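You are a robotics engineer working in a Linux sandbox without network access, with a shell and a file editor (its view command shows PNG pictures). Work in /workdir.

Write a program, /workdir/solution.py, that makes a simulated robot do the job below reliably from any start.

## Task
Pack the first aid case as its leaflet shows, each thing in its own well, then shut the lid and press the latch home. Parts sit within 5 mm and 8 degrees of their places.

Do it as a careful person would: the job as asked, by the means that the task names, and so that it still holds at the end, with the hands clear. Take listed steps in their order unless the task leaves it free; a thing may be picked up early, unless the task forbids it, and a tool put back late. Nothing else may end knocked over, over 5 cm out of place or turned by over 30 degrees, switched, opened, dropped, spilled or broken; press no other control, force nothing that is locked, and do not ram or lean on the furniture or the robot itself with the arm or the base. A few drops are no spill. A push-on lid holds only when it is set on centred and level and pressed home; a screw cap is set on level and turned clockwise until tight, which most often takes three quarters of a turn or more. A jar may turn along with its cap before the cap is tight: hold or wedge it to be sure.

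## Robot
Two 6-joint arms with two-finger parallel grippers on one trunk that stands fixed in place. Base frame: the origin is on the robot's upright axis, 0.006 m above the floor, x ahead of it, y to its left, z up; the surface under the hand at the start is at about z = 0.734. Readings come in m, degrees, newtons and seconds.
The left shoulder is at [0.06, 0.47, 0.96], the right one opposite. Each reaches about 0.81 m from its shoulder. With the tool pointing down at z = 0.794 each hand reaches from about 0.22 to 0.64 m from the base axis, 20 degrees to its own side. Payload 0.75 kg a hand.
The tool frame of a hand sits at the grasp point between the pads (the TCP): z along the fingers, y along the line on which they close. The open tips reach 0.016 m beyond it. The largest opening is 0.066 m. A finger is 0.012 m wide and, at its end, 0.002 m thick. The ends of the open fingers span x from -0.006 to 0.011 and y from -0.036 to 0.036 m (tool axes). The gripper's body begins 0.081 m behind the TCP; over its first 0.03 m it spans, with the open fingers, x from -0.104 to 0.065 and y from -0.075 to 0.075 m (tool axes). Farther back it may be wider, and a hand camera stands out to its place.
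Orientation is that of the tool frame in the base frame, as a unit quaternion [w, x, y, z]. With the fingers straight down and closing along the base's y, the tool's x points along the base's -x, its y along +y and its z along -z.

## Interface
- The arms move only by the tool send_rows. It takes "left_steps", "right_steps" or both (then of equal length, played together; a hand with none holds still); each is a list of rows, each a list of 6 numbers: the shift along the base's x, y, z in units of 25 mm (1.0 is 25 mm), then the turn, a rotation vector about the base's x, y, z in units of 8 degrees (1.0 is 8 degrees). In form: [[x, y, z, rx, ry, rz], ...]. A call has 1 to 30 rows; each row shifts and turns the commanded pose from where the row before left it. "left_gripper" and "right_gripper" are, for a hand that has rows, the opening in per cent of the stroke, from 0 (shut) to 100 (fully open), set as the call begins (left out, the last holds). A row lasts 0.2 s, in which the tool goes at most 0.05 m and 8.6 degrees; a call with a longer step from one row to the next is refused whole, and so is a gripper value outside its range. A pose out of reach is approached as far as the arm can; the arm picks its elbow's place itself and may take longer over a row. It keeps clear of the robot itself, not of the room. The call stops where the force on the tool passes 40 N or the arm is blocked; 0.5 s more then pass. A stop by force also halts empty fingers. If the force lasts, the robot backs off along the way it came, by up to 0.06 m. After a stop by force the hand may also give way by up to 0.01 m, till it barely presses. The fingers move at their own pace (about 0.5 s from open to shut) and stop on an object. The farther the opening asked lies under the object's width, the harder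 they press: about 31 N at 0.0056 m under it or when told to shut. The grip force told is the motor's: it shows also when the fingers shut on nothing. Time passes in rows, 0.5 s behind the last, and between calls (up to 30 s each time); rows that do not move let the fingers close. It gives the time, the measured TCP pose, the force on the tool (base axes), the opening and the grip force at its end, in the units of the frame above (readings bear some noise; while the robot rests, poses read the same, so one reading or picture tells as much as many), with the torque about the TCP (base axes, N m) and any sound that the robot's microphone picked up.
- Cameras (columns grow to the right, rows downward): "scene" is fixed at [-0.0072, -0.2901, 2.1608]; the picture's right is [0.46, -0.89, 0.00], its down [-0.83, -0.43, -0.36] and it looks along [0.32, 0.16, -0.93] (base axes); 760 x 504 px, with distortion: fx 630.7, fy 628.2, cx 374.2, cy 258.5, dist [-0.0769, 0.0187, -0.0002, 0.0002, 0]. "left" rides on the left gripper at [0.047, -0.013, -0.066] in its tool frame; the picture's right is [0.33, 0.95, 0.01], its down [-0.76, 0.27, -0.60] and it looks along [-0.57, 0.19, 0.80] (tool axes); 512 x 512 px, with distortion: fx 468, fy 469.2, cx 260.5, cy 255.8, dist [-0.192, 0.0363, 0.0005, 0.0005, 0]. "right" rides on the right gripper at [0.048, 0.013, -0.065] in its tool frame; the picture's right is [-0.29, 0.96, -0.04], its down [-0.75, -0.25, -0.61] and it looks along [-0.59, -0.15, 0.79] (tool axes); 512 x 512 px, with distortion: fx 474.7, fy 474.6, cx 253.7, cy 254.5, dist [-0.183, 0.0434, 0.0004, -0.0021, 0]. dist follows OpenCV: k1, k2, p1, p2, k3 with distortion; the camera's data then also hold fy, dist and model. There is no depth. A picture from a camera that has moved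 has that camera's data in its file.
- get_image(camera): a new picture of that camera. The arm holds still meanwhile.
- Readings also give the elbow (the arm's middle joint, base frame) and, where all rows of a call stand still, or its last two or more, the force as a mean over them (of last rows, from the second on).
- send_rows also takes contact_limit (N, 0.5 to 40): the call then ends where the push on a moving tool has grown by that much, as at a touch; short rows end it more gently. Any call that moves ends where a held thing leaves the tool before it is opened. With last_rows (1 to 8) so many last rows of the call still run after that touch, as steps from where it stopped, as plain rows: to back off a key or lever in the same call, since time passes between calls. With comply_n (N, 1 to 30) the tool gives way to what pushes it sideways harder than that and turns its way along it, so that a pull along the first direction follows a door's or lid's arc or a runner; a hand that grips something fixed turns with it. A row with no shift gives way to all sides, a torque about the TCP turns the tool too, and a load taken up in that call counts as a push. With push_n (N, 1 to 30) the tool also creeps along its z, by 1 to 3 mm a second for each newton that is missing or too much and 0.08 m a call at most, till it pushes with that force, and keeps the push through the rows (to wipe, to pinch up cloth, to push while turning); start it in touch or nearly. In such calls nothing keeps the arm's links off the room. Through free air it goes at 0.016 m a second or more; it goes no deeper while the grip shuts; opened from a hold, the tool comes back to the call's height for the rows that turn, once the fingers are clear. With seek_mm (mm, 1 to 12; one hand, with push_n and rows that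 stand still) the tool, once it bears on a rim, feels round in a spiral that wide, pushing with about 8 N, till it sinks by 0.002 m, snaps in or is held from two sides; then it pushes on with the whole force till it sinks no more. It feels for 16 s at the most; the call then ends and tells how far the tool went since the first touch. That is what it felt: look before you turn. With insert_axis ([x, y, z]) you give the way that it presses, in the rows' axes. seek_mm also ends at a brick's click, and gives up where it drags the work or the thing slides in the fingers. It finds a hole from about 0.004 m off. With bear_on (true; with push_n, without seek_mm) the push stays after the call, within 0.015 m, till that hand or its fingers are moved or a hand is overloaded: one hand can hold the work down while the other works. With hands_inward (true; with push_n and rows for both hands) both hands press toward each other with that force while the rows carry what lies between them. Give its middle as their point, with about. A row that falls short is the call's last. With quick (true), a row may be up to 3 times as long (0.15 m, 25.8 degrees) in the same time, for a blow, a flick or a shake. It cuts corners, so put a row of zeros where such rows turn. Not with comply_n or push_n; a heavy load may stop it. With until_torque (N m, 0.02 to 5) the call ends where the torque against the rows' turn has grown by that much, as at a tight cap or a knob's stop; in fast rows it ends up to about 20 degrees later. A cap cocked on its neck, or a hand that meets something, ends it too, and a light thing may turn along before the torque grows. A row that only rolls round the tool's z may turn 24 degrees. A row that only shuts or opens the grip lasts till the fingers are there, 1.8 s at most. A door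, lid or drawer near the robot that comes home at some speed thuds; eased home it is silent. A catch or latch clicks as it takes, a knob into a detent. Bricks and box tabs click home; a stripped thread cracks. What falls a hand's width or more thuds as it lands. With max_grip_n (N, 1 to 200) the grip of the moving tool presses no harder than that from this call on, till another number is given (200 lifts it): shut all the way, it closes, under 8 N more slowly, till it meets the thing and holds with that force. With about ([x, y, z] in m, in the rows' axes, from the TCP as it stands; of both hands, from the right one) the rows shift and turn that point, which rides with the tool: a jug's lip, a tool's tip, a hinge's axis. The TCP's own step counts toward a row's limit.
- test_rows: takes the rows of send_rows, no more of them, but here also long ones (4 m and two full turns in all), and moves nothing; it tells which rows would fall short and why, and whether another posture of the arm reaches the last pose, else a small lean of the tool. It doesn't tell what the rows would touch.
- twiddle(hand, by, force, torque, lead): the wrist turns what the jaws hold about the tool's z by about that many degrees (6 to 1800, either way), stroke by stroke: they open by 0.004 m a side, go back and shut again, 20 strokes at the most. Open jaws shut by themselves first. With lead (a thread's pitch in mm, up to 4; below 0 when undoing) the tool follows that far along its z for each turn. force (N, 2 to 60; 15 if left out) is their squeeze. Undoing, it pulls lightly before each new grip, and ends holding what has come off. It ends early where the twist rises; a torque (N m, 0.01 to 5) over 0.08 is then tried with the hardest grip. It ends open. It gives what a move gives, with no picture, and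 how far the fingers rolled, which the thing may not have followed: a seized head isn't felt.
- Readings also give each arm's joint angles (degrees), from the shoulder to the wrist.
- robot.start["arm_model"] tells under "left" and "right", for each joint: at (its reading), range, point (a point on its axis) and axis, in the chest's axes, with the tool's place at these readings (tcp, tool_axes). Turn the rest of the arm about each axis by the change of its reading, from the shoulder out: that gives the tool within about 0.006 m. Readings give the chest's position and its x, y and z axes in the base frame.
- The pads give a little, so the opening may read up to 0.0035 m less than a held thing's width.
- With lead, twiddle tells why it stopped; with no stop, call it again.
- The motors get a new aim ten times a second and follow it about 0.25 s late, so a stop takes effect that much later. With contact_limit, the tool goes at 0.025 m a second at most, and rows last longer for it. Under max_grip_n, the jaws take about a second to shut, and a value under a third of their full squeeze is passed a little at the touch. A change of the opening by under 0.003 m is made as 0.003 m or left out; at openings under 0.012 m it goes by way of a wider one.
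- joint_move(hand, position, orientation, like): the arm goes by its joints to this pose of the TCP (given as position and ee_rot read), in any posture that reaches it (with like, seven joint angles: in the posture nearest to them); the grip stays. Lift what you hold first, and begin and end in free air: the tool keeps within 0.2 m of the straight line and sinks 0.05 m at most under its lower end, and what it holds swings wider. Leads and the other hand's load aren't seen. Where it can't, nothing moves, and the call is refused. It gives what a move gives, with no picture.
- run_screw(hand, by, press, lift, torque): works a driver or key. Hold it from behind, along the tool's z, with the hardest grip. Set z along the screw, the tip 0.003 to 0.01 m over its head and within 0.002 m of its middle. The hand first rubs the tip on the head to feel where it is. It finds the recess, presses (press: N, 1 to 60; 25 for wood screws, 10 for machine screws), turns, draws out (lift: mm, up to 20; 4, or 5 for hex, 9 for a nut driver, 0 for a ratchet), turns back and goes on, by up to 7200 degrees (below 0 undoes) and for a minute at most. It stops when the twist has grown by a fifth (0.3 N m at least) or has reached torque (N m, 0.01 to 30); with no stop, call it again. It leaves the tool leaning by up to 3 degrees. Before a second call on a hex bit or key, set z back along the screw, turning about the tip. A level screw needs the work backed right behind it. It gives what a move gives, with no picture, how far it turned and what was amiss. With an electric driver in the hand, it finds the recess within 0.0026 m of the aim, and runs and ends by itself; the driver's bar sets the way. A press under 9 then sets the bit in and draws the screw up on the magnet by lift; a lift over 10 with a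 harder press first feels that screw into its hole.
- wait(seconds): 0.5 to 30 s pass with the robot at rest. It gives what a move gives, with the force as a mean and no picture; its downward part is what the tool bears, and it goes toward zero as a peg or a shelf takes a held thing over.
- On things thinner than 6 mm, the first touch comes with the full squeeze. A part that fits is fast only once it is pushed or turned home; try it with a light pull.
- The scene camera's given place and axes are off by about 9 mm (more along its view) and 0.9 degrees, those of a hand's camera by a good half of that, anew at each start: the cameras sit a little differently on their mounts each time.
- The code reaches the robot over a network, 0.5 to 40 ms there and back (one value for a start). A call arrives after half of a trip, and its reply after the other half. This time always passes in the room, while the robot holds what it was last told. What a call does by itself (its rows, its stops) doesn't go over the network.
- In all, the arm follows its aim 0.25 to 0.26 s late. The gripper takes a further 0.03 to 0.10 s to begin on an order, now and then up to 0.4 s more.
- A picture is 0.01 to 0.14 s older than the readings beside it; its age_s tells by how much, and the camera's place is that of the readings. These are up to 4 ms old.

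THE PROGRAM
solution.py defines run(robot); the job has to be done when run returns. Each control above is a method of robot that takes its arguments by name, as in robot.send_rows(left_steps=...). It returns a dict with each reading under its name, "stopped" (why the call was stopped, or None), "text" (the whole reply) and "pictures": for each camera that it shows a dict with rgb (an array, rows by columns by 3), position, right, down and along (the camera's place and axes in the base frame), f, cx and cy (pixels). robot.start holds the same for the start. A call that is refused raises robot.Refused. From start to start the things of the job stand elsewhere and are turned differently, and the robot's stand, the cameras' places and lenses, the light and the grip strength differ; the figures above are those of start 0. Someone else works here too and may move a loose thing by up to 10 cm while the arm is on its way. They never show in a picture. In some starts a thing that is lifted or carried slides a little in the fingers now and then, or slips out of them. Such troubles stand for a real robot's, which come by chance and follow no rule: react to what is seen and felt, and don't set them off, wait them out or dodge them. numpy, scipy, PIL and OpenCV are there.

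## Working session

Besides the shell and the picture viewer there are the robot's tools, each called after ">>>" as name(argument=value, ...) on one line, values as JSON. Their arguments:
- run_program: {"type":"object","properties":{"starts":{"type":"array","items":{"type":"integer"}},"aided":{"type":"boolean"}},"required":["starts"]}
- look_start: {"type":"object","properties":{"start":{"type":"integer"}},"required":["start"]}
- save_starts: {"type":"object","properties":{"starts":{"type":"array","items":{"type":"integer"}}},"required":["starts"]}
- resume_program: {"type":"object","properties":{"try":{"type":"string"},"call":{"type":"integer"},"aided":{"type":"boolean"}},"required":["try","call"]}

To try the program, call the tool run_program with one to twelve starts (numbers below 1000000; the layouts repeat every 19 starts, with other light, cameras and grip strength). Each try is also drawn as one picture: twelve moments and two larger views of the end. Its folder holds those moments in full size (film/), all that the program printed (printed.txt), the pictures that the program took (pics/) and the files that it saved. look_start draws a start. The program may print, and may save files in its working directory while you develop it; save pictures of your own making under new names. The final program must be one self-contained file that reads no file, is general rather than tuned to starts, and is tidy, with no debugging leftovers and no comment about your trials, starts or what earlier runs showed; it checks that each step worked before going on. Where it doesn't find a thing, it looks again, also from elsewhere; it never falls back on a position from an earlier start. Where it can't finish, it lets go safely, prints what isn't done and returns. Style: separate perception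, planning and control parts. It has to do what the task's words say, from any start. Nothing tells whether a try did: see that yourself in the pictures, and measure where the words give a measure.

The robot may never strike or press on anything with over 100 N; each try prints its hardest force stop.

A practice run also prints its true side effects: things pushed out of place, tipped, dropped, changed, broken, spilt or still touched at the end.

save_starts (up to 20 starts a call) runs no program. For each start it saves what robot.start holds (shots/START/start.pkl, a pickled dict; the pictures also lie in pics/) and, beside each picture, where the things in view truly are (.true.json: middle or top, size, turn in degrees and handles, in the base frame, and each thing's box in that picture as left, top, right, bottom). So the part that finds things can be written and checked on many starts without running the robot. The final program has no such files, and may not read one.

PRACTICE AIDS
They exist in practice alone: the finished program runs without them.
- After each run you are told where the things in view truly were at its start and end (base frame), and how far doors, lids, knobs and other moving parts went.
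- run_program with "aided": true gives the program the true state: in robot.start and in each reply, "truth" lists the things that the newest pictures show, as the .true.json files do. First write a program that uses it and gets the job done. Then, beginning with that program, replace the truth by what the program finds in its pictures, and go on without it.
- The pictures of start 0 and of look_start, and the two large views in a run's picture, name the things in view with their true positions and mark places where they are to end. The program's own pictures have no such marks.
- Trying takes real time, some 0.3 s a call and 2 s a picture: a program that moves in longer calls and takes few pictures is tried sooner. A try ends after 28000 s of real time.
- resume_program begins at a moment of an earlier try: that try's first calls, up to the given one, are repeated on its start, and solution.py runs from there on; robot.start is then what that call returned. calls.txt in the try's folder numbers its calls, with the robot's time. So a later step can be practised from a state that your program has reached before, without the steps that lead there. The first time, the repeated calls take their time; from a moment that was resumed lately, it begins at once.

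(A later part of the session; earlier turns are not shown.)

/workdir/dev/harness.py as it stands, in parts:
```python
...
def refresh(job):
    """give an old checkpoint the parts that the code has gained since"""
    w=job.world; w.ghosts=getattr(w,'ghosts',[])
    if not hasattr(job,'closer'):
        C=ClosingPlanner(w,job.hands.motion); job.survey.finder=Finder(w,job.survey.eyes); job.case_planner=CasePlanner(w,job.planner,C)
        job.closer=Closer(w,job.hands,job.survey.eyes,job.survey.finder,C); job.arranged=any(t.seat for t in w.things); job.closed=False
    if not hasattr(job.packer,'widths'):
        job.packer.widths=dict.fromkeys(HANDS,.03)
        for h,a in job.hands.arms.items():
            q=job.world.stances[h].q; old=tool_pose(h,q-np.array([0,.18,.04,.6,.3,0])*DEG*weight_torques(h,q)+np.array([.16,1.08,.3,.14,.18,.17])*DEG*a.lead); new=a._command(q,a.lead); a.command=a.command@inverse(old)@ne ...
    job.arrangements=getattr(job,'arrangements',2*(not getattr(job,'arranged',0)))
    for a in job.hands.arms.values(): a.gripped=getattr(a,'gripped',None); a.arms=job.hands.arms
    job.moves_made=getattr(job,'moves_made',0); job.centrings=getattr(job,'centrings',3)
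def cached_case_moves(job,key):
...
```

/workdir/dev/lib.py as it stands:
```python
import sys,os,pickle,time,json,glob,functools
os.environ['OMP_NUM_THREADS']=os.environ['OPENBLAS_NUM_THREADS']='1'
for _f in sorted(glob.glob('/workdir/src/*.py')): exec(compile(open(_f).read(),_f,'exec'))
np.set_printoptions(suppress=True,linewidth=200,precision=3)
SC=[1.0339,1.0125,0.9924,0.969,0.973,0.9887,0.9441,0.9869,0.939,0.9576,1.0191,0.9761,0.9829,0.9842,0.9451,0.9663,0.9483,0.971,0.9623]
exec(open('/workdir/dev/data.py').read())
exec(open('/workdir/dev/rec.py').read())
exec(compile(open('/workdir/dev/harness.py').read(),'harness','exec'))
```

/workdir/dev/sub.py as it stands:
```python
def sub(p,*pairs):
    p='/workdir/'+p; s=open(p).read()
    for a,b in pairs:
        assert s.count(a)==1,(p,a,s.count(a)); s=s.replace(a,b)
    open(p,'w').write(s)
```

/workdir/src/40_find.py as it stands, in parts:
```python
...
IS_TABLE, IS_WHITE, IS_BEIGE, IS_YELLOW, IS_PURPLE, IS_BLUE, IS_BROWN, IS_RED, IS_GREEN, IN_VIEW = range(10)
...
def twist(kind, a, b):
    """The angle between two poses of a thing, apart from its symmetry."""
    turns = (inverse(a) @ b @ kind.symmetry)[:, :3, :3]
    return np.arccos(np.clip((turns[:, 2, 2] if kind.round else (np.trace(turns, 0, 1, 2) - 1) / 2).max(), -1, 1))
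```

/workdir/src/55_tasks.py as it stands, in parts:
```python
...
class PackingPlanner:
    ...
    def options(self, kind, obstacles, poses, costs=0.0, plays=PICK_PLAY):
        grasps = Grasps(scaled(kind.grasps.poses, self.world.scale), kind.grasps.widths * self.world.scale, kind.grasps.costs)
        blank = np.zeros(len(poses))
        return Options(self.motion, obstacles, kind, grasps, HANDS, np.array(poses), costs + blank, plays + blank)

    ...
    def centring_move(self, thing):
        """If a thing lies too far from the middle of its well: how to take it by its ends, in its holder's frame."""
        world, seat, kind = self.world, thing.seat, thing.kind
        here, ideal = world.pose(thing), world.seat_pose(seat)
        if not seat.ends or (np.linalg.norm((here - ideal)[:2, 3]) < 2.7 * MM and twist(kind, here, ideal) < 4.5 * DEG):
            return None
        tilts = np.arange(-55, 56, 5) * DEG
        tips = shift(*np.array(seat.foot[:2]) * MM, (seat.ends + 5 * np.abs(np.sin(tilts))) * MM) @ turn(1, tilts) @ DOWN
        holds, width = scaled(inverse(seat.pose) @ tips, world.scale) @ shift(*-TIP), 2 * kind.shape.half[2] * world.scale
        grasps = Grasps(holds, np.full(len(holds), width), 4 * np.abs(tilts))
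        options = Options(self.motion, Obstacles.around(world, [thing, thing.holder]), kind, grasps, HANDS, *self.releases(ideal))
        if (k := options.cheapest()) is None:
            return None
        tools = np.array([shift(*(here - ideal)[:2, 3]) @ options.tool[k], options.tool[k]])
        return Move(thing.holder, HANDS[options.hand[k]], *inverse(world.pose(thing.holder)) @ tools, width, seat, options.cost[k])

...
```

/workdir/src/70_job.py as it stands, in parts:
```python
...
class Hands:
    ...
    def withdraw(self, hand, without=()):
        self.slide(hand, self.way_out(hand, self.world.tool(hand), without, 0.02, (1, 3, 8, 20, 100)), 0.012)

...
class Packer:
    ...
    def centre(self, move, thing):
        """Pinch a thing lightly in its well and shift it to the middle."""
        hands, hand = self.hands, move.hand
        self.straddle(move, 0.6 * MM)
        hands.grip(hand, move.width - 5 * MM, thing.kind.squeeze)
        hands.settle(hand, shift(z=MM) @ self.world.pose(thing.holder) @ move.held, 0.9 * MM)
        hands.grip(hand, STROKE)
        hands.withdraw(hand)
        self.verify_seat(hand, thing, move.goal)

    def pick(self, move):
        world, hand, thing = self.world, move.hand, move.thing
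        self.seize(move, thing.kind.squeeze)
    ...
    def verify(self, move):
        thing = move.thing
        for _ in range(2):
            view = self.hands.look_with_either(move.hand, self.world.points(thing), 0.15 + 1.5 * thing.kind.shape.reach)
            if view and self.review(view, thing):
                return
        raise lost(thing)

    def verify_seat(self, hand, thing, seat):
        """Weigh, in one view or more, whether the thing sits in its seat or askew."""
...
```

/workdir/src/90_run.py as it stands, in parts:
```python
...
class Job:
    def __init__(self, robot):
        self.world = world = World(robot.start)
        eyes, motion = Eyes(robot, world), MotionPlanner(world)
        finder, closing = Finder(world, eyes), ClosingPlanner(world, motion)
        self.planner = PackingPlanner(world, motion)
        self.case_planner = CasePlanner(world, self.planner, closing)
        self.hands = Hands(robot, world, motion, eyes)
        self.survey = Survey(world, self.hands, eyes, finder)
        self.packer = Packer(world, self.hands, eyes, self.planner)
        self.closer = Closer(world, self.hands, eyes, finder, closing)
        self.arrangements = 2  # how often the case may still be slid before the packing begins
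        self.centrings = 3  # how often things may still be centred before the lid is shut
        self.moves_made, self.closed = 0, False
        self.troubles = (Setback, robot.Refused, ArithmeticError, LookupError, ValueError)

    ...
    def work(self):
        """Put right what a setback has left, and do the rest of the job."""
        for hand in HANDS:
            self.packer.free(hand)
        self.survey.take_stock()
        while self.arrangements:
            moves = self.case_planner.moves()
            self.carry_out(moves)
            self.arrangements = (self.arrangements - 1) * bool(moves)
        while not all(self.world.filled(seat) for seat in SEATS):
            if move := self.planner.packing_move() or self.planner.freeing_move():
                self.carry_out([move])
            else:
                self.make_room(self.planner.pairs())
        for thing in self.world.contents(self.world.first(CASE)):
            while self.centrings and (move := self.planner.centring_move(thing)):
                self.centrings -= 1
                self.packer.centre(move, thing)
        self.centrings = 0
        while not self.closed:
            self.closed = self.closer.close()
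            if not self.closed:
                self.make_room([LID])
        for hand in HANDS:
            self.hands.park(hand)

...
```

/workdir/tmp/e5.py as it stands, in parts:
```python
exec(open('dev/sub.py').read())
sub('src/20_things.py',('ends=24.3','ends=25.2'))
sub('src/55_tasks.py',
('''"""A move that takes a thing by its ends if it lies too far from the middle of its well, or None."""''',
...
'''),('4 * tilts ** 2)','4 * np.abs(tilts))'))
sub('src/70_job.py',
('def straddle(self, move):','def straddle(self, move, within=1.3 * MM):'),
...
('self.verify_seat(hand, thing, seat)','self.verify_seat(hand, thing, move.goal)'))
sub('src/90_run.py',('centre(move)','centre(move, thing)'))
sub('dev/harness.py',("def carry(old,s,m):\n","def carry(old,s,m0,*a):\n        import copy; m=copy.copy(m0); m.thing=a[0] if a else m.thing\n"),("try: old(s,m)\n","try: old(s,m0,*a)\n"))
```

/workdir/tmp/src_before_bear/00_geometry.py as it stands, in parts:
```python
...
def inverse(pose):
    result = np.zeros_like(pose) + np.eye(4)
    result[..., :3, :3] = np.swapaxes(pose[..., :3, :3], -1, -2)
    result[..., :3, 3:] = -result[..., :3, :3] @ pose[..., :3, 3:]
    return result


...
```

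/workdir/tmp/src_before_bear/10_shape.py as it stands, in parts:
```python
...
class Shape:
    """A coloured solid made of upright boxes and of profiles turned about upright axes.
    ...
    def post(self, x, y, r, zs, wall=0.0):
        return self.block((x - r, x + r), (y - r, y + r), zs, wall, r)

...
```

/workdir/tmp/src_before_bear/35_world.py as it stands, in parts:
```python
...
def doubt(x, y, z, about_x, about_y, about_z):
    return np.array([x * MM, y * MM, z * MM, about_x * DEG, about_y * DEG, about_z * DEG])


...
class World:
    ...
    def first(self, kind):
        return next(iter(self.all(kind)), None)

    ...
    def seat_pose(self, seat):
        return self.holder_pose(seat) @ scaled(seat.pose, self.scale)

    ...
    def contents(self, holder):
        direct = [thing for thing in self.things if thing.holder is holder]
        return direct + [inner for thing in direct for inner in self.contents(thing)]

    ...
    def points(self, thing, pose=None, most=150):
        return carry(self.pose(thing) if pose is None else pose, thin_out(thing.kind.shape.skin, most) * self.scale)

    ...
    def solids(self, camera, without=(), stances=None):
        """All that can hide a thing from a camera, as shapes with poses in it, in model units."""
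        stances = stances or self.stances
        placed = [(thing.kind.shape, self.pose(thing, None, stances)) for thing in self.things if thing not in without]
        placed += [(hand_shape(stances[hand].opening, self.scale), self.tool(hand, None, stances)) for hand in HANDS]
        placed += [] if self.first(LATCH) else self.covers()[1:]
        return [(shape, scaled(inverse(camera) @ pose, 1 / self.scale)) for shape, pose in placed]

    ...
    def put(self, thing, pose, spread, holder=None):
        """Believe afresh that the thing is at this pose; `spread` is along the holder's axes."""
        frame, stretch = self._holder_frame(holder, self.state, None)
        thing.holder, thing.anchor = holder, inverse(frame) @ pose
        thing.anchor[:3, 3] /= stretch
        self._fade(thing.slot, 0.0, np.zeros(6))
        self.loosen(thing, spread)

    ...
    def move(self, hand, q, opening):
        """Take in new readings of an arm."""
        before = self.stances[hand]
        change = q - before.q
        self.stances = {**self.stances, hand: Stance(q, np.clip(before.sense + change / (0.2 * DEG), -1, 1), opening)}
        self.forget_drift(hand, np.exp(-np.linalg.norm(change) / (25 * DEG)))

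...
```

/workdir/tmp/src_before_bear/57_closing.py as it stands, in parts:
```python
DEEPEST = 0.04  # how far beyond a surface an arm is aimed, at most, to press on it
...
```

View /workdir/tmp/show.png

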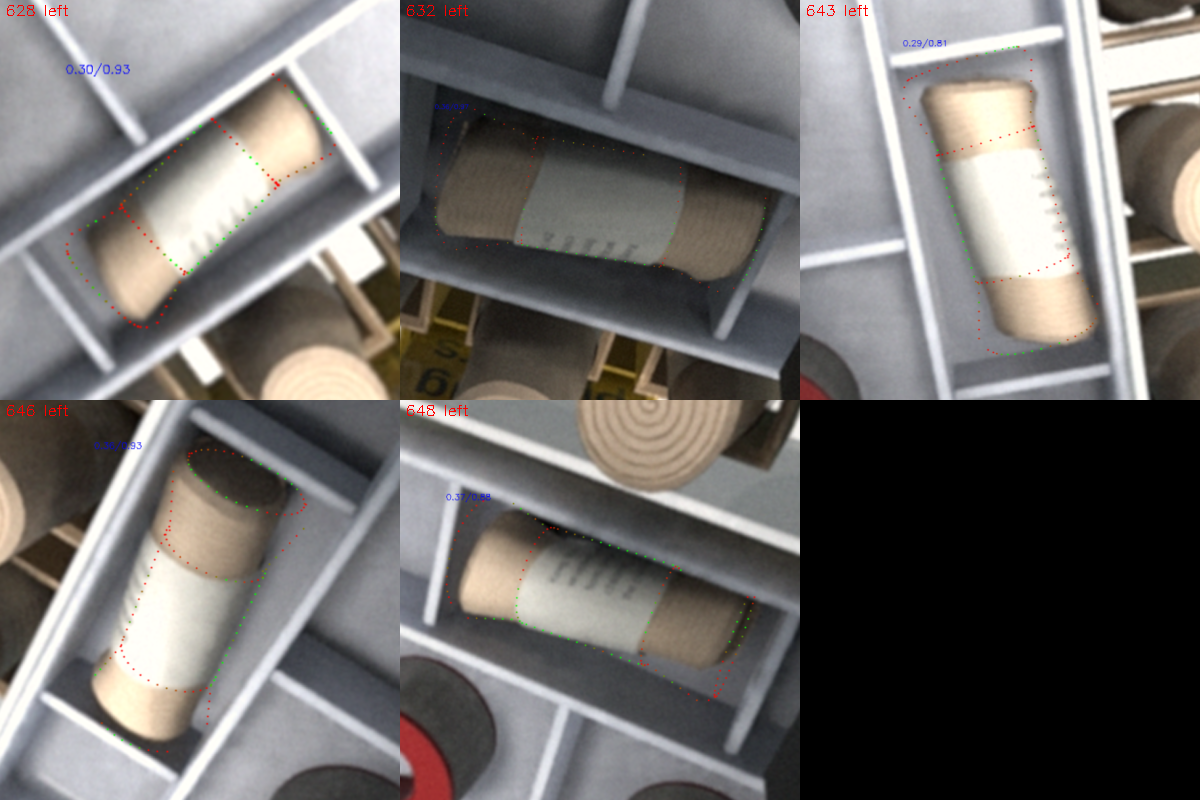

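```bash
cd /workdir && cp -r src tmp/src_before_centring_limit && python3 - <<'E'
exec(open('dev/sub.py').read())
sub('src/55_tasks.py',
 ("< 2.7 * MM and twist(kind, here, ideal) < 4.5 * DEG","< 4 * MM and twist(kind, here, ideal) < 6.5 * DEG"))
sub('src/70_job.py',
 ("""        hands.withdraw(hand)
        self.verify_seat(hand, thing, move.goal)

    def pick""","""        hands.withdraw(hand)
        self.world.put(thing, self.world.seat_pose(move.goal), doubt(*move.goal.play), thing.holder)
        self.verify(move)

    def pick"""))
sub('src/90_run.py',
 ("""        self.centrings = 3  # how often things may still be centred before the lid is shut
        self.moves_made, self.closed = 0, False""","""        self.moves_made, self.centred, self.closed = 0, False, False"""),
 ("""        for thing in self.world.contents(self.world.first(CASE)):
            while self.centrings and (move := self.planner.centring_move(thing)):
                self.centrings -= 1
                self.packer.centre(move, thing)
        self.centrings = 0
""","""        if not self.centred:
            self.centred = True
            for thing in self.world.contents(self.world.first(CASE)):
                if move := self.planner.centring_move(thing):
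                    self.packer.centre(move, thing)
"""))
sub('dev/harness.py',("job.centrings=getattr(job,'centrings',3)","job.centred=getattr(job,'centred',False)"))
E
grep -n "def put" -A16 src/35_world.py; grep -n "def contents" -A6 src/35_world.py; awk 'length>130{print FILENAME": "FNR": "length}' src/*.py
```

```text
208:    def put(self, thing, pose, spread, holder=None):
209-        """Believe afresh that the thing is at this pose; `spread` is along the holder's axes."""
210-        frame, stretch = self._holder_frame(holder, self.state, None)
211-        thing.holder, thing.anchor = holder, inverse(frame) @ pose
212-        thing.anchor[:3, 3] /= stretch
213-        self._fade(thing.slot, 0.0, np.zeros(6))
214-        self.loosen(thing, spread)
215-
216-    def loosen(self, thing, spread):
217-        """Allow that the thing has moved; one that is held turns about the pads."""
218-        root = np.diag(spread)
219-        if thing.holder in HANDS:
220-            root[:3, 3:] = np.cross(root[3:, 3:], thing.anchor[:3, 3] - PAD).T
221-        self.covariance[thing.slot, thing.slot] += root @ root.T
222-
223-    def _fade(self, slot, kept, spread):
224-        self.state[slot] *= kept
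149:    def contents(self, holder):
150-        direct = [thing for thing in self.things if thing.holder is holder]
151-        return direct + [inner for thing in direct for inner in self.contents(thing)]
152-
153-    def load(self, hand):
154-        return next((thing for thing in self.things if thing.holder == hand), None)
155-
src/20_things.py: 109: 133
src/20_things.py: 177: 137
src/35_world.py: 255: 138
src/40_find.py: 223: 137
src/40_find.py: 243: 132
src/40_find.py: 265: 136
src/40_find.py: 279: 141
src/40_find.py: 286: 161
src/50_plan.py: 165: 133
src/55_tasks.py: 257: 131
src/55_tasks.py: 310: 140
src/55_tasks.py: 335: 135
src/55_tasks.py: 439: 134
src/57_closing.py: 36: 132
src/57_closing.py: 78: 141
src/57_closing.py: 83: 132
src/60_control.py: 71: 132
src/70_job.py: 226: 132
src/70_job.py: 345: 131
src/70_job.py: 497: 132
```

```bash
cd /workdir && cat src/80_close.py src/60_control.py
```

```text
class Closer:
    """Shuts the lid and presses the latch home."""

    def __init__(self, world, hands, eyes, finder, planner):
        self.world, self.hands, self.eyes, self.finder, self.planner = world, hands, eyes, finder, planner
        self.presses, self.clicked = 0, False

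    def inspect(self):
        """Measure where the case stands and, if that can be seen, how far its lid and latch are open."""
        world, case, places, found = self.world, self.world.first(CASE), [], False
        world.loosen(case, doubt(5, 5, 0, 0, 0, 3))
        for attempt, distance in enumerate((0.22, 0.3, 0.3, 0.4)):
            latch = world.covers()[1][1]
            front = carry(latch, np.mgrid[-30:31:10, -9:-8, -30:1:5].reshape(3, -1).T * MM)
            hand = HANDS[(int(latch[1, 3] < 0) + attempt) % 2]
            self.hands.park(other_hand(hand))
            view = self.hands.look_at(hand, np.vstack([front, world.points(case, most=25)]), distance, slant=(20, 65),
                                      effort=0.05, unlike=[*places, *carry(latch, np.array([X, -X, Z]))])
            if view and self.eyes.confirm(view, case):
                found = True
                if self.finder.covers(view):
                    world.ghosts = []
                    return True
            places += [world.camera(view)[:3, 3]] if view else []
        if not found:
            raise lost(case)
        return False

    def approach(self, stroke, opening):
        """Bring a hand to where its work begins; gives the rest of the stroke, corrected by a last look."""
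        world, hands, hand, case = self.world, self.hands, stroke.hand, self.world.first(CASE)
        planned = inverse(world.pose(case)) @ stroke.tools
        hands.grip(hand, opening)
        hands.go(hand, solve_joints(hand, stroke.tools[0]))
        if self.eyes.confirm(self.eyes.take(hand), case) is False:
            raise lost(case)
        hands.slide(hand, world.pose(case) @ planned[1], 0.01, learning=0.7)
        return world.pose(case) @ planned[2:]

    def shut_lid(self, stroke):
        world, hand = self.world, stroke.hand
        self.hands.park(other_hand(hand))
        tools = self.approach(stroke, STROKE)
        world.ghosts, world.lid = world.covers(), 0.0
        try:
            self.hands.arms[hand].follow([solve_joints(hand, tools[:-1])], 0.012, learning=0.0)
        finally:
            self.hands.slide(hand, world.tool(hand) @ inverse(tools[-2]) @ tools[-1], 0.006, learning=0.0)
        self.hands.withdraw(hand)

    def press_latch(self, holding, folding):
        """One hand bears on the lid, so that the case can't slide away from the other."""
        world, hands = self.world, self.hands
        holder, pusher = hands.arms[holding.hand], hands.arms[folding.hand]
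        hands.park(pusher.hand)
        on_lid = self.approach(holding, 0.0)[-1]
        try:
            hands.slide(holder.hand, on_lid, 0.006, learning=0.0)
            holder.bear(-Z, min(18 + 3 * self.presses, 25), 0.012)
            pusher.follow([solve_joints(pusher.hand, self.approach(folding, 0.0))], 0.006, learning=0.0)
            world.latch, self.presses = 0.0, self.presses + 1
            on_latch, inward = world.tool(pusher.hand), world.pose(world.first(CASE))[:3, 1]
            try:
                pusher.bear(inward, 33, 0.012)
            finally:
                self.clicked |= pusher.heard("click")
                hands.slide(pusher.hand, shift(*-0.008 * inward) @ on_latch, 0.01, learning=0.0)
                hands.withdraw(pusher.hand)
        finally:
            hands.slide(holder.hand, shift(z=0.015) @ on_lid, 0.01, learning=0.0)
        hands.withdraw(holder.hand)

    def close(self):
        """Tells whether the case is shut and latched; if not, the hands can't get at it where it stands."""
        world = self.world
        for _ in range(8):
            seen = self.inspect()
            if world.lid > 60 * DEG:
                act, strokes = self.shut_lid, [self.planner.lowering()]
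            elif world.lid > 4 * DEG:
                raise Setback("something keeps the lid from shutting", 10)
            elif (self.clicked and world.latch < 15 * DEG) or (seen and self.presses > 1 and world.lid + world.latch < 2.5 * DEG):
                return True
            else:
                act, strokes = self.press_latch, self.planner.latching()
            if not all(stroke.hand for stroke in strokes) or self.planner.cost() == np.inf:
                return False
            act(*strokes)
        raise Setback("the case won't shut", 10)


# ==================================================================================================
# Control
# ==================================================================================================

FRICTION = np.array([0.15, 0.48, 0.3, 0.14, 0.17, 0.18]) * DEG  # how far an unloaded joint trails
DRAG = np.array([0, 0.066, 0.015, 0.03, 0.06, 0]) * DEG  # how much farther for each N m of weight
SAG = np.array([0.33, 0.145, 0.08, 0.56, 0.27, 0]) * DEG  # how far it yields for each N m


class Setback(Exception):
    """A step did not go as planned; the job takes stock and tries again."""

    def __init__(self, reason, gravity=1):
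        super().__init__(reason)
        self.gravity = gravity


def lost(thing):
    thing.astray = True
    return Setback(f"the {thing.kind.name} is not where it should be")


class Arm:
    """Moves one arm along joint paths, leading it by what its weight and friction will take."""

    def __init__(self, robot, world, hand, arms):
        self.robot, self.world, self.hand, self.arms = robot, world, hand, arms
        self.reply = robot.start
        self.gripped = None  # the width at which the jaws shut
        self.restart(np.zeros(6), 0.3)

    def _command(self, q, lead, torques):
        weight = weight_torques(self.hand, q)
        return tool_pose(self.hand, q + SAG * (torques - weight) + (FRICTION + DRAG * np.abs(weight)) * lead)

    def restart(self, lead, unborne=0.0):
        """Reckon anew, from where the arm stands, which pose the robot is aiming at."""
        q, self.lead, self.learning = self.world.stances[self.hand].q, lead, 1.0
        self.command = self._command(q, lead, unborne * weight_torques(self.hand, q))

    def _send(self, poses, **options):
        poses = np.concatenate([[self.command], poses])
        moves = np.diff(poses[:, :3, 3], axis=0) / 0.025
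        turns = to_step(poses[1:] @ inverse(poses[:-1]))[:, 3:] / (8 * DEG)
        rows = np.c_[moves, turns].tolist()
        for first in range(0, len(rows), 30):
            self.reply = self.robot.send_rows(**{f"{self.hand}_steps": rows[first:first + 30]}, **options)
            for hand in HANDS:
                self.world.move(hand, read_joints(self.reply, hand), self.reply[f"{hand}_width"])
            if self.reply["stopped"]:
                for arm in self.arms.values():
                    arm.restart(np.zeros(6), 0.3)
                raise Setback(self.reply["stopped"])
            if "out of reach" in self.reply["text"]:
                raise self._halt("a pose is out of reach")
        self.command = poses[-1]

    def _halt(self, reason):
        self.restart(self.lead)
        return Setback(reason)

    def follow(self, legs, pace=0.04, learning=0.2, push=0 * Z, **options):
        """Go along legs (arrays of true joint angles), easing in and out of each.

        With `learning`, that share of the miss at the end is made up for in all later moves.
        """
        rows, here = [], self.world.stances[self.hand].q
        state = self.world.state
        for leg in legs:
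            way = np.vstack([here, leg - self.world.zero(self.hand) - state[DRIFT[self.hand]]])
            way[1:] += np.clip((way[1:] - here) / (0.2 * DEG) + self.world.stances[self.hand].sense, -1, 1) * state[PLAY[self.hand]]
            rows += self._rows(way, pace, push_torques(self.hand, way[-1], push))
            here = way[-1]
        self._send(self._limit([self.command] + rows), **options)
        miss = read_tool(self.reply, self.hand)[:3, 3] - tool_pose(self.hand, here)[:3, 3]
        if not learning:
            return
        if np.linalg.norm(miss) > 0.04:
            raise self._halt("the arm has not followed")
        if np.linalg.norm(miss) > 0.008 and self.learning < 0.4:
            self.learning = 0.6
        else:
            error = to_step(inverse(tool_pose(self.hand, here)) @ read_tool(self.reply, self.hand)) * [0, 0, 0, 1, 1, 1]
            gain, self.learning = max(learning, self.learning), self.learning / (1 + self.learning)
            self.command = shift(*gain * miss) @ self.command @ to_pose(gain * error)

    def _rows(self, way, pace, torques):
        tools = tool_pose(self.hand, way)
        turning = np.linalg.norm(to_step(inverse(tools[:-1]) @ tools[1:])[:, 3:], axis=1)
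        marks = np.r_[0, np.cumsum(np.maximum(travel(way[1:], way[:-1]) / pace, turning / (7 * DEG)) + 1e-6)]
        count = int(marks[-1]) + 3
        speed = np.minimum(np.minimum(np.arange(1, count + 1) / 2, np.arange(count, 0, -1) / 3), 1)
        at = np.r_[0, np.cumsum(speed)] / speed.sum() * marks[-1]
        q = np.stack([np.interp(at, marks, column) for column in way.T], 1)
        leads = []
        for change in np.diff(q, axis=0):
            self.lead = np.clip(0.5 * self.lead + change * count / (0.08 * DEG), -1, 1)
            leads.append(self.lead)
        return list(self._command(q, np.array(leads[:1] + leads), torques))

    @staticmethod
    def _limit(poses):
        """The poses after the first, with more put in wherever a row would be too long."""
        result = []
        for a, b in zip(poses, poses[1:]):
            step = to_step(inverse(a) @ b)
            count = 1 + int(max(np.linalg.norm(step[:3]) / 0.049, np.linalg.norm(step[3:]) / (8.4 * DEG)))
            result += list(a @ to_pose(np.arange(1, count + 1)[:, None] / count * step))
        return result

    def bear(self, way, force, give):
        """Press ever harder one way: up to that force, till something clicks or till it gives too far.

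        The hand rocks a little on its fingertips, so that the elbow's friction doesn't add to the force read.
        """
        hand, tips = self.hand, self.world.tool(self.hand) @ shift(*TIP)
        outward = unit(link_frames(hand, self.world.joints(hand))[4, :3, 3] - SHOULDER[hand])
        step = np.r_[0.15 * MM * way @ tips[:3, :3], 0.2 * DEG * (outward @ way) * np.cross(Z, outward @ tips[:3, :3])]
        for push in np.arange(force, 3, -3)[::-1]:
            gone = (self.world.tool(hand) @ shift(*TIP) - tips)[:3, 3] @ way
            if self.heard("click") or gone > give or np.linalg.norm(self.reply[f"{hand}_force"]) > 35:
                break
            self.follow([solve_joints(hand, tips @ to_pose(push * step) @ shift(*-TIP))[None]], learning=0.0, push=push * way)

    def heard(self, sound):
        return sound in self.reply["text"]

    def grip(self, opening, squeeze=None):
        options = {f"{self.hand}_gripper": float(np.clip(100 * opening / STROKE, 0, 100))}
        if squeeze:
            options["max_grip_n"] = squeeze
        self.gripped = STROKE if squeeze else None
        self._send([self.command], **options)
        self.gripped = self.world.stances[self.hand].opening if squeeze else None
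        return self.world.stances[self.hand].opening

    def holds(self):
        return self.gripped is not None and self.world.stances[self.hand].opening > max(self.gripped - 10 * MM, MM)

    def presses(self):
        return self.reply[f"{self.hand}_gripper_force"] > 0.7
```

```bash
cd /workdir && awk 'length>120{n++} END{print n}' src/*.py; awk 'length>130{print FILENAME": "FNR": "$0}' src/*.py; sed -n 1,40p src/00_geometry.py
```

```text
71
src/20_things.py: 109:     return cylinder("plaster tape reel", profile, [(19.2, (-13.3, 13.3))], [(9, 38.4, 0.3), (4, 38.4, 0.0)], (0, 5), either_end=True)
src/20_things.py: 177:                         release=-5 * MM, dented=Shape(2.0).lathe(roll_profile(9.8, 13.9, 29.6)).post(0, 0, 13.9, (-29.6, 29.6)).finish())
src/35_world.py: 255:         return fit_pose(view.picture, self.looks(thing.kind), believed, spread, self.solids(camera, [thing], view.stances), camera[2, :3])
src/40_find.py: 223:         self.world.desk = climb(score, shift(0.57, -0.12)[None], lambda poses, noise: poses @ to_pose(noise * doubt(30, 80, 0, 0, 0, 4)),
src/40_find.py: 243:         guesses, scores = climb(score, guesses, lambda g, noise: g + noise[..., :4] * [0.015, 0.025, 0.08, 0.02], 8, self.random, 4)
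src/40_find.py: 265:         key = np.bincount(pattern.colours, np.where(pattern.colours == IS_WHITE, 0.01, 1 + 9 * (pattern.colours == IS_YELLOW))).argmax()
src/40_find.py: 279:                 poses = shift(z=random.uniform(0, 0.1, count)) @ poses @ to_pose(random.normal(size=(count, 6)) * doubt(0, 0, 0, 25, 25, 25))
src/40_find.py: 286:             return np.average(np.sort(scores, 0)[:-4:-1], 0, (5, 3, 2)[:len(views)]) - 0.1 * np.abs(np.abs(poses[:, 2, 2]) - abs(rests[0, 2, 2])) * (not tumbled)
src/50_plan.py: 165:         return next(opening for opening, gap in zip(openings, gaps) if gap >= min(gaps[-1], 1.5 * MM + (opening - openings[-1]) / 3))
src/55_tasks.py: 257:         return Move(thing.holder, HANDS[options.hand[k]], *inverse(world.pose(thing.holder)) @ tools, width, seat, options.cost[k])
src/55_tasks.py: 310:             best = np.minimum(best, self._reaching_costs(hand, poses, *self._wrists(seat)) + SET_DOWN * np.clip((fetch - 0.62) / 0.1, 0, 1))
src/55_tasks.py: 335:             gap = bulk.clearance(Body(world, hand, options.opening[k]), inverse(shifts[worse, None]) @ link_frames(hand, options.q[k]))
src/55_tasks.py: 439:         options.check(np.where(np.isin(options.hold, options.hold[(options.pose == 0) & np.isfinite(options.cost)]), 0, np.inf), 4000)
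src/57_closing.py: 36:         overlap, back = (least + np.abs(holds[..., :3, 1] @ axis) * STROKE / 2 for least, axis in ((0.015, inward), (back, onward)))
src/57_closing.py: 78:         offsets = np.vstack([points, points[-1] + DEEPEST * push]) * world.scale - (weights * tips).sum(1)[:, None] / weights.sum(1)[:, None]
src/57_closing.py: 83:         clear = solve_joints(hand, shift(*world.within(CASE, np.eye(4))[:3, :3] @ push * -0.008 * (not touched)) @ tools[order, -2])
src/60_control.py: 71:             way[1:] += np.clip((way[1:] - here) / (0.2 * DEG) + self.world.stances[self.hand].sense, -1, 1) * state[PLAY[self.hand]]
src/70_job.py: 226:             group = [thing for thing in waiting if np.linalg.norm(world.pose(thing)[:3, 3] - place) < 0.15 and first not in doubted]
src/70_job.py: 345:             spread = world.uncertainty(lambda state: (inverse(world.pose(holder, state)) @ world.pose(thing, state) @ foot)[:, :2])
src/70_job.py: 497:             hands.slide(hand, shift(z=world.table - world.points(thing)[:, 2].min()) @ above, 0.005, learning=0.0, contact_limit=20)
"""Packs the first aid case as its leaflet shows, shuts the lid and presses the latch home.

The file has five parts: geometry, models of the robot and the things, perception, planning and
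control. Lengths are in metres and angles in radians, except in the models' tables (millimetres).
"""
import itertools
from contextlib import contextmanager, suppress
from dataclasses import dataclass, field

import cv2
import numpy as np
from scipy.sparse.csgraph import dijkstra
from scipy.spatial.transform import Rotation

# ==================================================================================================
# Geometry
# ==================================================================================================

MM = 0.001
DEG = np.pi / 180
X, Y, Z = np.eye(3)


def unit(v):
    return v / np.maximum(np.linalg.norm(v, axis=-1, keepdims=True), 1e-12)


def wrap(angle, period=2 * np.pi):
    return (angle + period / 2) % period - period / 2


def shift(x=0.0, y=0.0, z=0.0):
    """Translation as 4 x 4 matrices; like all helpers here it works on batches too."""
    v = np.stack(np.broadcast_arrays(x, y, z), -1)
    pose = np.zeros(v.shape[:-1] + (4, 4)) + np.eye(4)
    pose[..., :3, 3] = v
    return pose


def turn(axis, angle):
```

```bash
cd /workdir && diff -r tmp/src_before_centring_limit src; ls -lt src | head -5; ls runs | tail -2; head -c 400 solution.py; echo; awk 'length>130' src/*.py | wc -l
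```

```text
diff -r tmp/src_before_centring_limit/55_tasks.py src/55_tasks.py
247c247
<         if not seat.ends or (np.linalg.norm((here - ideal)[:2, 3]) < 2.7 * MM and twist(kind, here, ideal) < 4.5 * DEG):
---
>         if not seat.ends or (np.linalg.norm((here - ideal)[:2, 3]) < 4 * MM and twist(kind, here, ideal) < 6.5 * DEG):
diff -r tmp/src_before_centring_limit/70_job.py src/70_job.py
293c293,294
<         self.verify_seat(hand, thing, move.goal)
---
>         self.world.put(thing, self.world.seat_pose(move.goal), doubt(*move.goal.play), thing.holder)
>         self.verify(move)
diff -r tmp/src_before_centring_limit/90_run.py src/90_run.py
16,17c16
<         self.centrings = 3  # how often things may still be centred before the lid is shut
<         self.moves_made, self.closed = 0, False
---
>         self.moves_made, self.centred, self.closed = 0, False, False
47,51c46,50
<         for thing in self.world.contents(self.world.first(CASE)):
<             while self.centrings and (move := self.planner.centring_move(thing)):
<                 self.centrings -= 1
<                 self.packer.centre(move, thing)
<         self.centrings = 0
---
>         if not self.centred:
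>             self.centred = True
>             for thing in self.world.contents(self.world.first(CASE)):
>                 if move := self.planner.centring_move(thing):
>                     self.packer.centre(move, thing)
total 192
-rw-r--r-- 1 agent agent  3568 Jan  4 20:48 90_run.py
-rw-r--r-- 1 agent agent 26859 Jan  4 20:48 70_job.py
-rw-r--r-- 1 agent agent 27275 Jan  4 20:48 55_tasks.py
-rw-r--r-- 1 agent agent 14312 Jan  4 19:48 20_things.py
051_start1011
052_start1016
exec(open('/workdir/dev/lib.py').read())
def run(robot): dev_run(robot,[('048_start1015',530),('048_start1011',587),('048_start1016',598),],12,2)

20
```

```bash
cd /workdir && cat src/*.py > tmp/before_wrap.py && python3 - <<'E'
import ast,glob
# (file, line number, text before which the line is broken)
cuts=[('20_things',109,'[(9, 38.4, 0.3)'),('20_things',177,'.post(0, 0, 13.9'),('35_world',255,'self.solids(camera'),
('40_find',223,'lambda poses, noise'),('40_find',243,'8, self.random, 4)'),('40_find',265,'np.where(pattern.colours == IS_WHITE'),
('40_find',279,'random.normal(size'),('40_find',286,'np.abs(poses[:, 2, 2])'),('50_plan',165,'if gap >= min('),
('55_tasks',257,'width, seat, options.cost'),('55_tasks',310,'+ SET_DOWN'),('55_tasks',335,'inverse(shifts[worse'),
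('55_tasks',439,'0, np.inf), 4000)'),('57_closing',36,'for least, axis in'),('57_closing',83,'@ tools[order, -2]'),
('70_job',226,'if np.linalg.norm'),('70_job',345,'lambda state'),('70_job',497,'0.005, learning')]
skip={('40_find',286),('20_things',177)}
for name in sorted({c[0] for c in cuts}):
    p=f'src/{name}.py'; L=open(p).read().split('\n')
    for _,n,key in sorted([c for c in cuts if c[0]==name and (c[0],c[1]) not in skip],key=lambda c:-c[1]):
        s=L[n-1]; i=s.index(key); head=s[:i].rstrip(); stack=[]
        for k,ch in enumerate(head):
            if ch in '([{': stack.append(k)
            if ch in ')]}': stack.pop()
        ind=len(s)-len(s.lstrip())+4 if head[-1] in '([' else stack[-1]+1
        L[n-1:n]=[head,' '*ind+s[i:]]
    open(p,'w').write('\n'.join(L))
new=''.join(open(f).read() for f in sorted(glob.glob('src/*.py')))
print('same tree:',ast.dump(ast.parse(new))==ast.dump(ast.parse(open('tmp/before_wrap.py').read())))
E
awk 'length>130{print FILENAME": "FNR}' src/*.py; grep -n -B4 -A2 "return np.average(np.sort(scores" src/40_find.py; grep -n -B3 -A3 "offsets = np.vstack" src/57_closing.py; grep -n "touches\b\|\bsense\b" src/57_closing.py src/60_control.py | head
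```

```text
same tree: True
src/20_things.py: 178
src/40_find.py: 290
src/57_closing.py: 79
src/60_control.py: 71
286-            seeds.append(poses[np.argsort(-pattern.score(view, camera, poses, world.scale, tumbled))[:count // 15]])
287-
288-        def score(poses):
289-            scores = [pattern.score(view, camera, poses, world.scale, tumbled) for view, camera in zip(views, cameras)]
290:            return np.average(np.sort(scores, 0)[:-4:-1], 0, (5, 3, 2)[:len(views)]) - 0.1 * np.abs(np.abs(poses[:, 2, 2]) - abs(rests[0, 2, 2])) * (not tumbled)
291-
292-        def vary(poses, noise):
76-        turns = turns[(turns[:, :3, 2] @ push > 0.4) & (turns[:, 2, 2] < 0)]
77-        tips = carry(turns, np.vstack([finger_points(side, 0.0, [16])[0] for side in (-1, 1)]))
78-        weights = np.exp(tips @ push / MM)[..., None]
79:        offsets = np.vstack([points, points[-1] + DEEPEST * push]) * world.scale - (weights * tips).sum(1)[:, None] / weights.sum(1)[:, None]
80-        tools = world.within(CASE, np.eye(4)) @ shift(*np.moveaxis(offsets, -1, 0)) @ turns[:, None]
81-        q, strain = self._reach(hand, tools)
82-        costs = 3 * strain[:, -1] + 6 * (1 - turns[:, :3, 2] @ unit(push - 0.5 * Z))
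src/60_control.py:71:            way[1:] += np.clip((way[1:] - here) / (0.2 * DEG) + self.world.stances[self.hand].sense, -1, 1) * state[PLAY[self.hand]]
```

```bash
cd /workdir && sed -n 70,92p src/57_closing.py | grep -c "foremost"; python3 - <<'E'
exec(open('dev/sub.py').read())
sub('src/20_things.py',("release=-5 * MM, dented=Shape(2.0)","release=-5 * MM,\n                        dented=Shape(2.0)"))
sub('src/40_find.py',("""            return np.average(np.sort(scores, 0)[:-4:-1], 0, (5, 3, 2)[:len(views)]) - 0.1 * np.abs(np.abs(poses[:, 2, 2]) - abs(rests[0, 2, 2])) * (not tumbled)
""","""            tipped = np.abs(np.abs(poses[:, 2, 2]) - abs(rests[0, 2, 2]))
            return np.average(np.sort(scores, 0)[:-4:-1], 0, (5, 3, 2)[:len(views)]) - 0.1 * tipped * (not tumbled)
"""))
sub('src/57_closing.py',("""        offsets = np.vstack([points, points[-1] + DEEPEST * push]) * world.scale - (weights * tips).sum(1)[:, None] / weights.sum(1)[:, None]
""","""        foremost = (weights * tips).sum(1)[:, None] / weights.sum(1)[:, None]
        offsets = np.vstack([points, points[-1] + DEEPEST * push]) * world.scale - foremost
"""))
sub('src/60_control.py',("""            way[1:] += np.clip((way[1:] - here) / (0.2 * DEG) + self.world.stances[self.hand].sense, -1, 1) * state[PLAY[self.hand]]
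""","""            sense = np.clip((way[1:] - here) / (0.2 * DEG) + self.world.stances[self.hand].sense, -1, 1)
            way[1:] += sense * state[PLAY[self.hand]]
"""))
E
cat src/*.py > solution.py && python3 -c "import solution; print('imports')" && wc -l solution.py && awk 'length>130' solution.py | wc -l; grep -n -i "open(\|pickle\|truth\|imread\|np.load\|time.sleep\|trial" solution.py; cp solution.py tmp/solution_v1.py; cat dev/endcheck.py | head -40; head -1 tmp/ends.txt; python3 -c "print([(s,s%19) for s in range(3800,3819)])"
```

```text
0
imports
3164 solution.py
0
1457:            trials = [(*self._try(kind, pose @ turn(2, spin), views, spread), kind) for kind in group
1459:            for mark, pose, kind in sorted(trials, key=lambda trial: -trial[0]):
exec(open('/workdir/dev/lib.py').read())
# lines: start; name x y z [yaw] in mm; ...
N=dict(w=WHITE_CARTON,p=PURPLE_CARTON,o=POT,y=YELLOW_CARTON,l=LONG_BANDAGE,s=SALINE,a=ANTISEPTIC,t=TRAY,h=SHORT_BANDAGE,r=REEL); A={}
for line in sys.stdin:
    s,c,*rest=line.split(';'); sc=SC[int(s)%19]; x,y,z,yaw=map(float,c.split())
    H=shift(x*MM,y*MM,z*MM)@turn(2,yaw*DEG)@shift(0,-3.1*MM*sc,-45.8*MM*sc); out=s
    for r in rest:
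        k,*v=r.split(); v=np.array(v,float); p=carry(inverse(H),v[None,:3]*MM)[0]
        e=min(((p-sc*carry((TRAY_SEAT.pose if seat.holder is TRAY else np.eye(4))@seat.pose,seat.kind.shape.middle[None])[0])/MM for seat in SEATS if seat.kind is N[k]),key=np.linalg.norm)
        A.setdefault(k,[]).append(e)
        out+=f' {k}{np.linalg.norm(e):.1f}'+(f'/{(v[3]-yaw+90)%180-90:.0f}' if len(v)>3 else '')+(f'{e.round(1)}' if np.linalg.norm(e)>3.8 or k in 'th' else '')
    print(out)
if len(sys.argv)>1:
    for k in A: print(k,np.mean(A[k],0).round(1),np.std(A[k],0).round(1),np.min(A[k],0).round(1),np.max(A[k],0).round(1))
1016;336 -16 788 -81;y 342 -71 785 99;s 384 -108 804;a 311 -119 804;l 335 -32 794;l 384 -25 794;l 287 -38 794;t 322 50 818 -81;h 331 15 820;r 355 72 821;r 284 63 821
[(3800, 0), (3801, 1), (3802, 2), (3803, 3), (3804, 4), (3805, 5), (3806, 6), (3807, 7), (3808, 8), (3809, 9), (3810, 10), (3811, 11), (3812, 12), (3813, 13), (3814, 14), (3815, 15), (3816, 16), (3817, 17), (3818, 18)]
```

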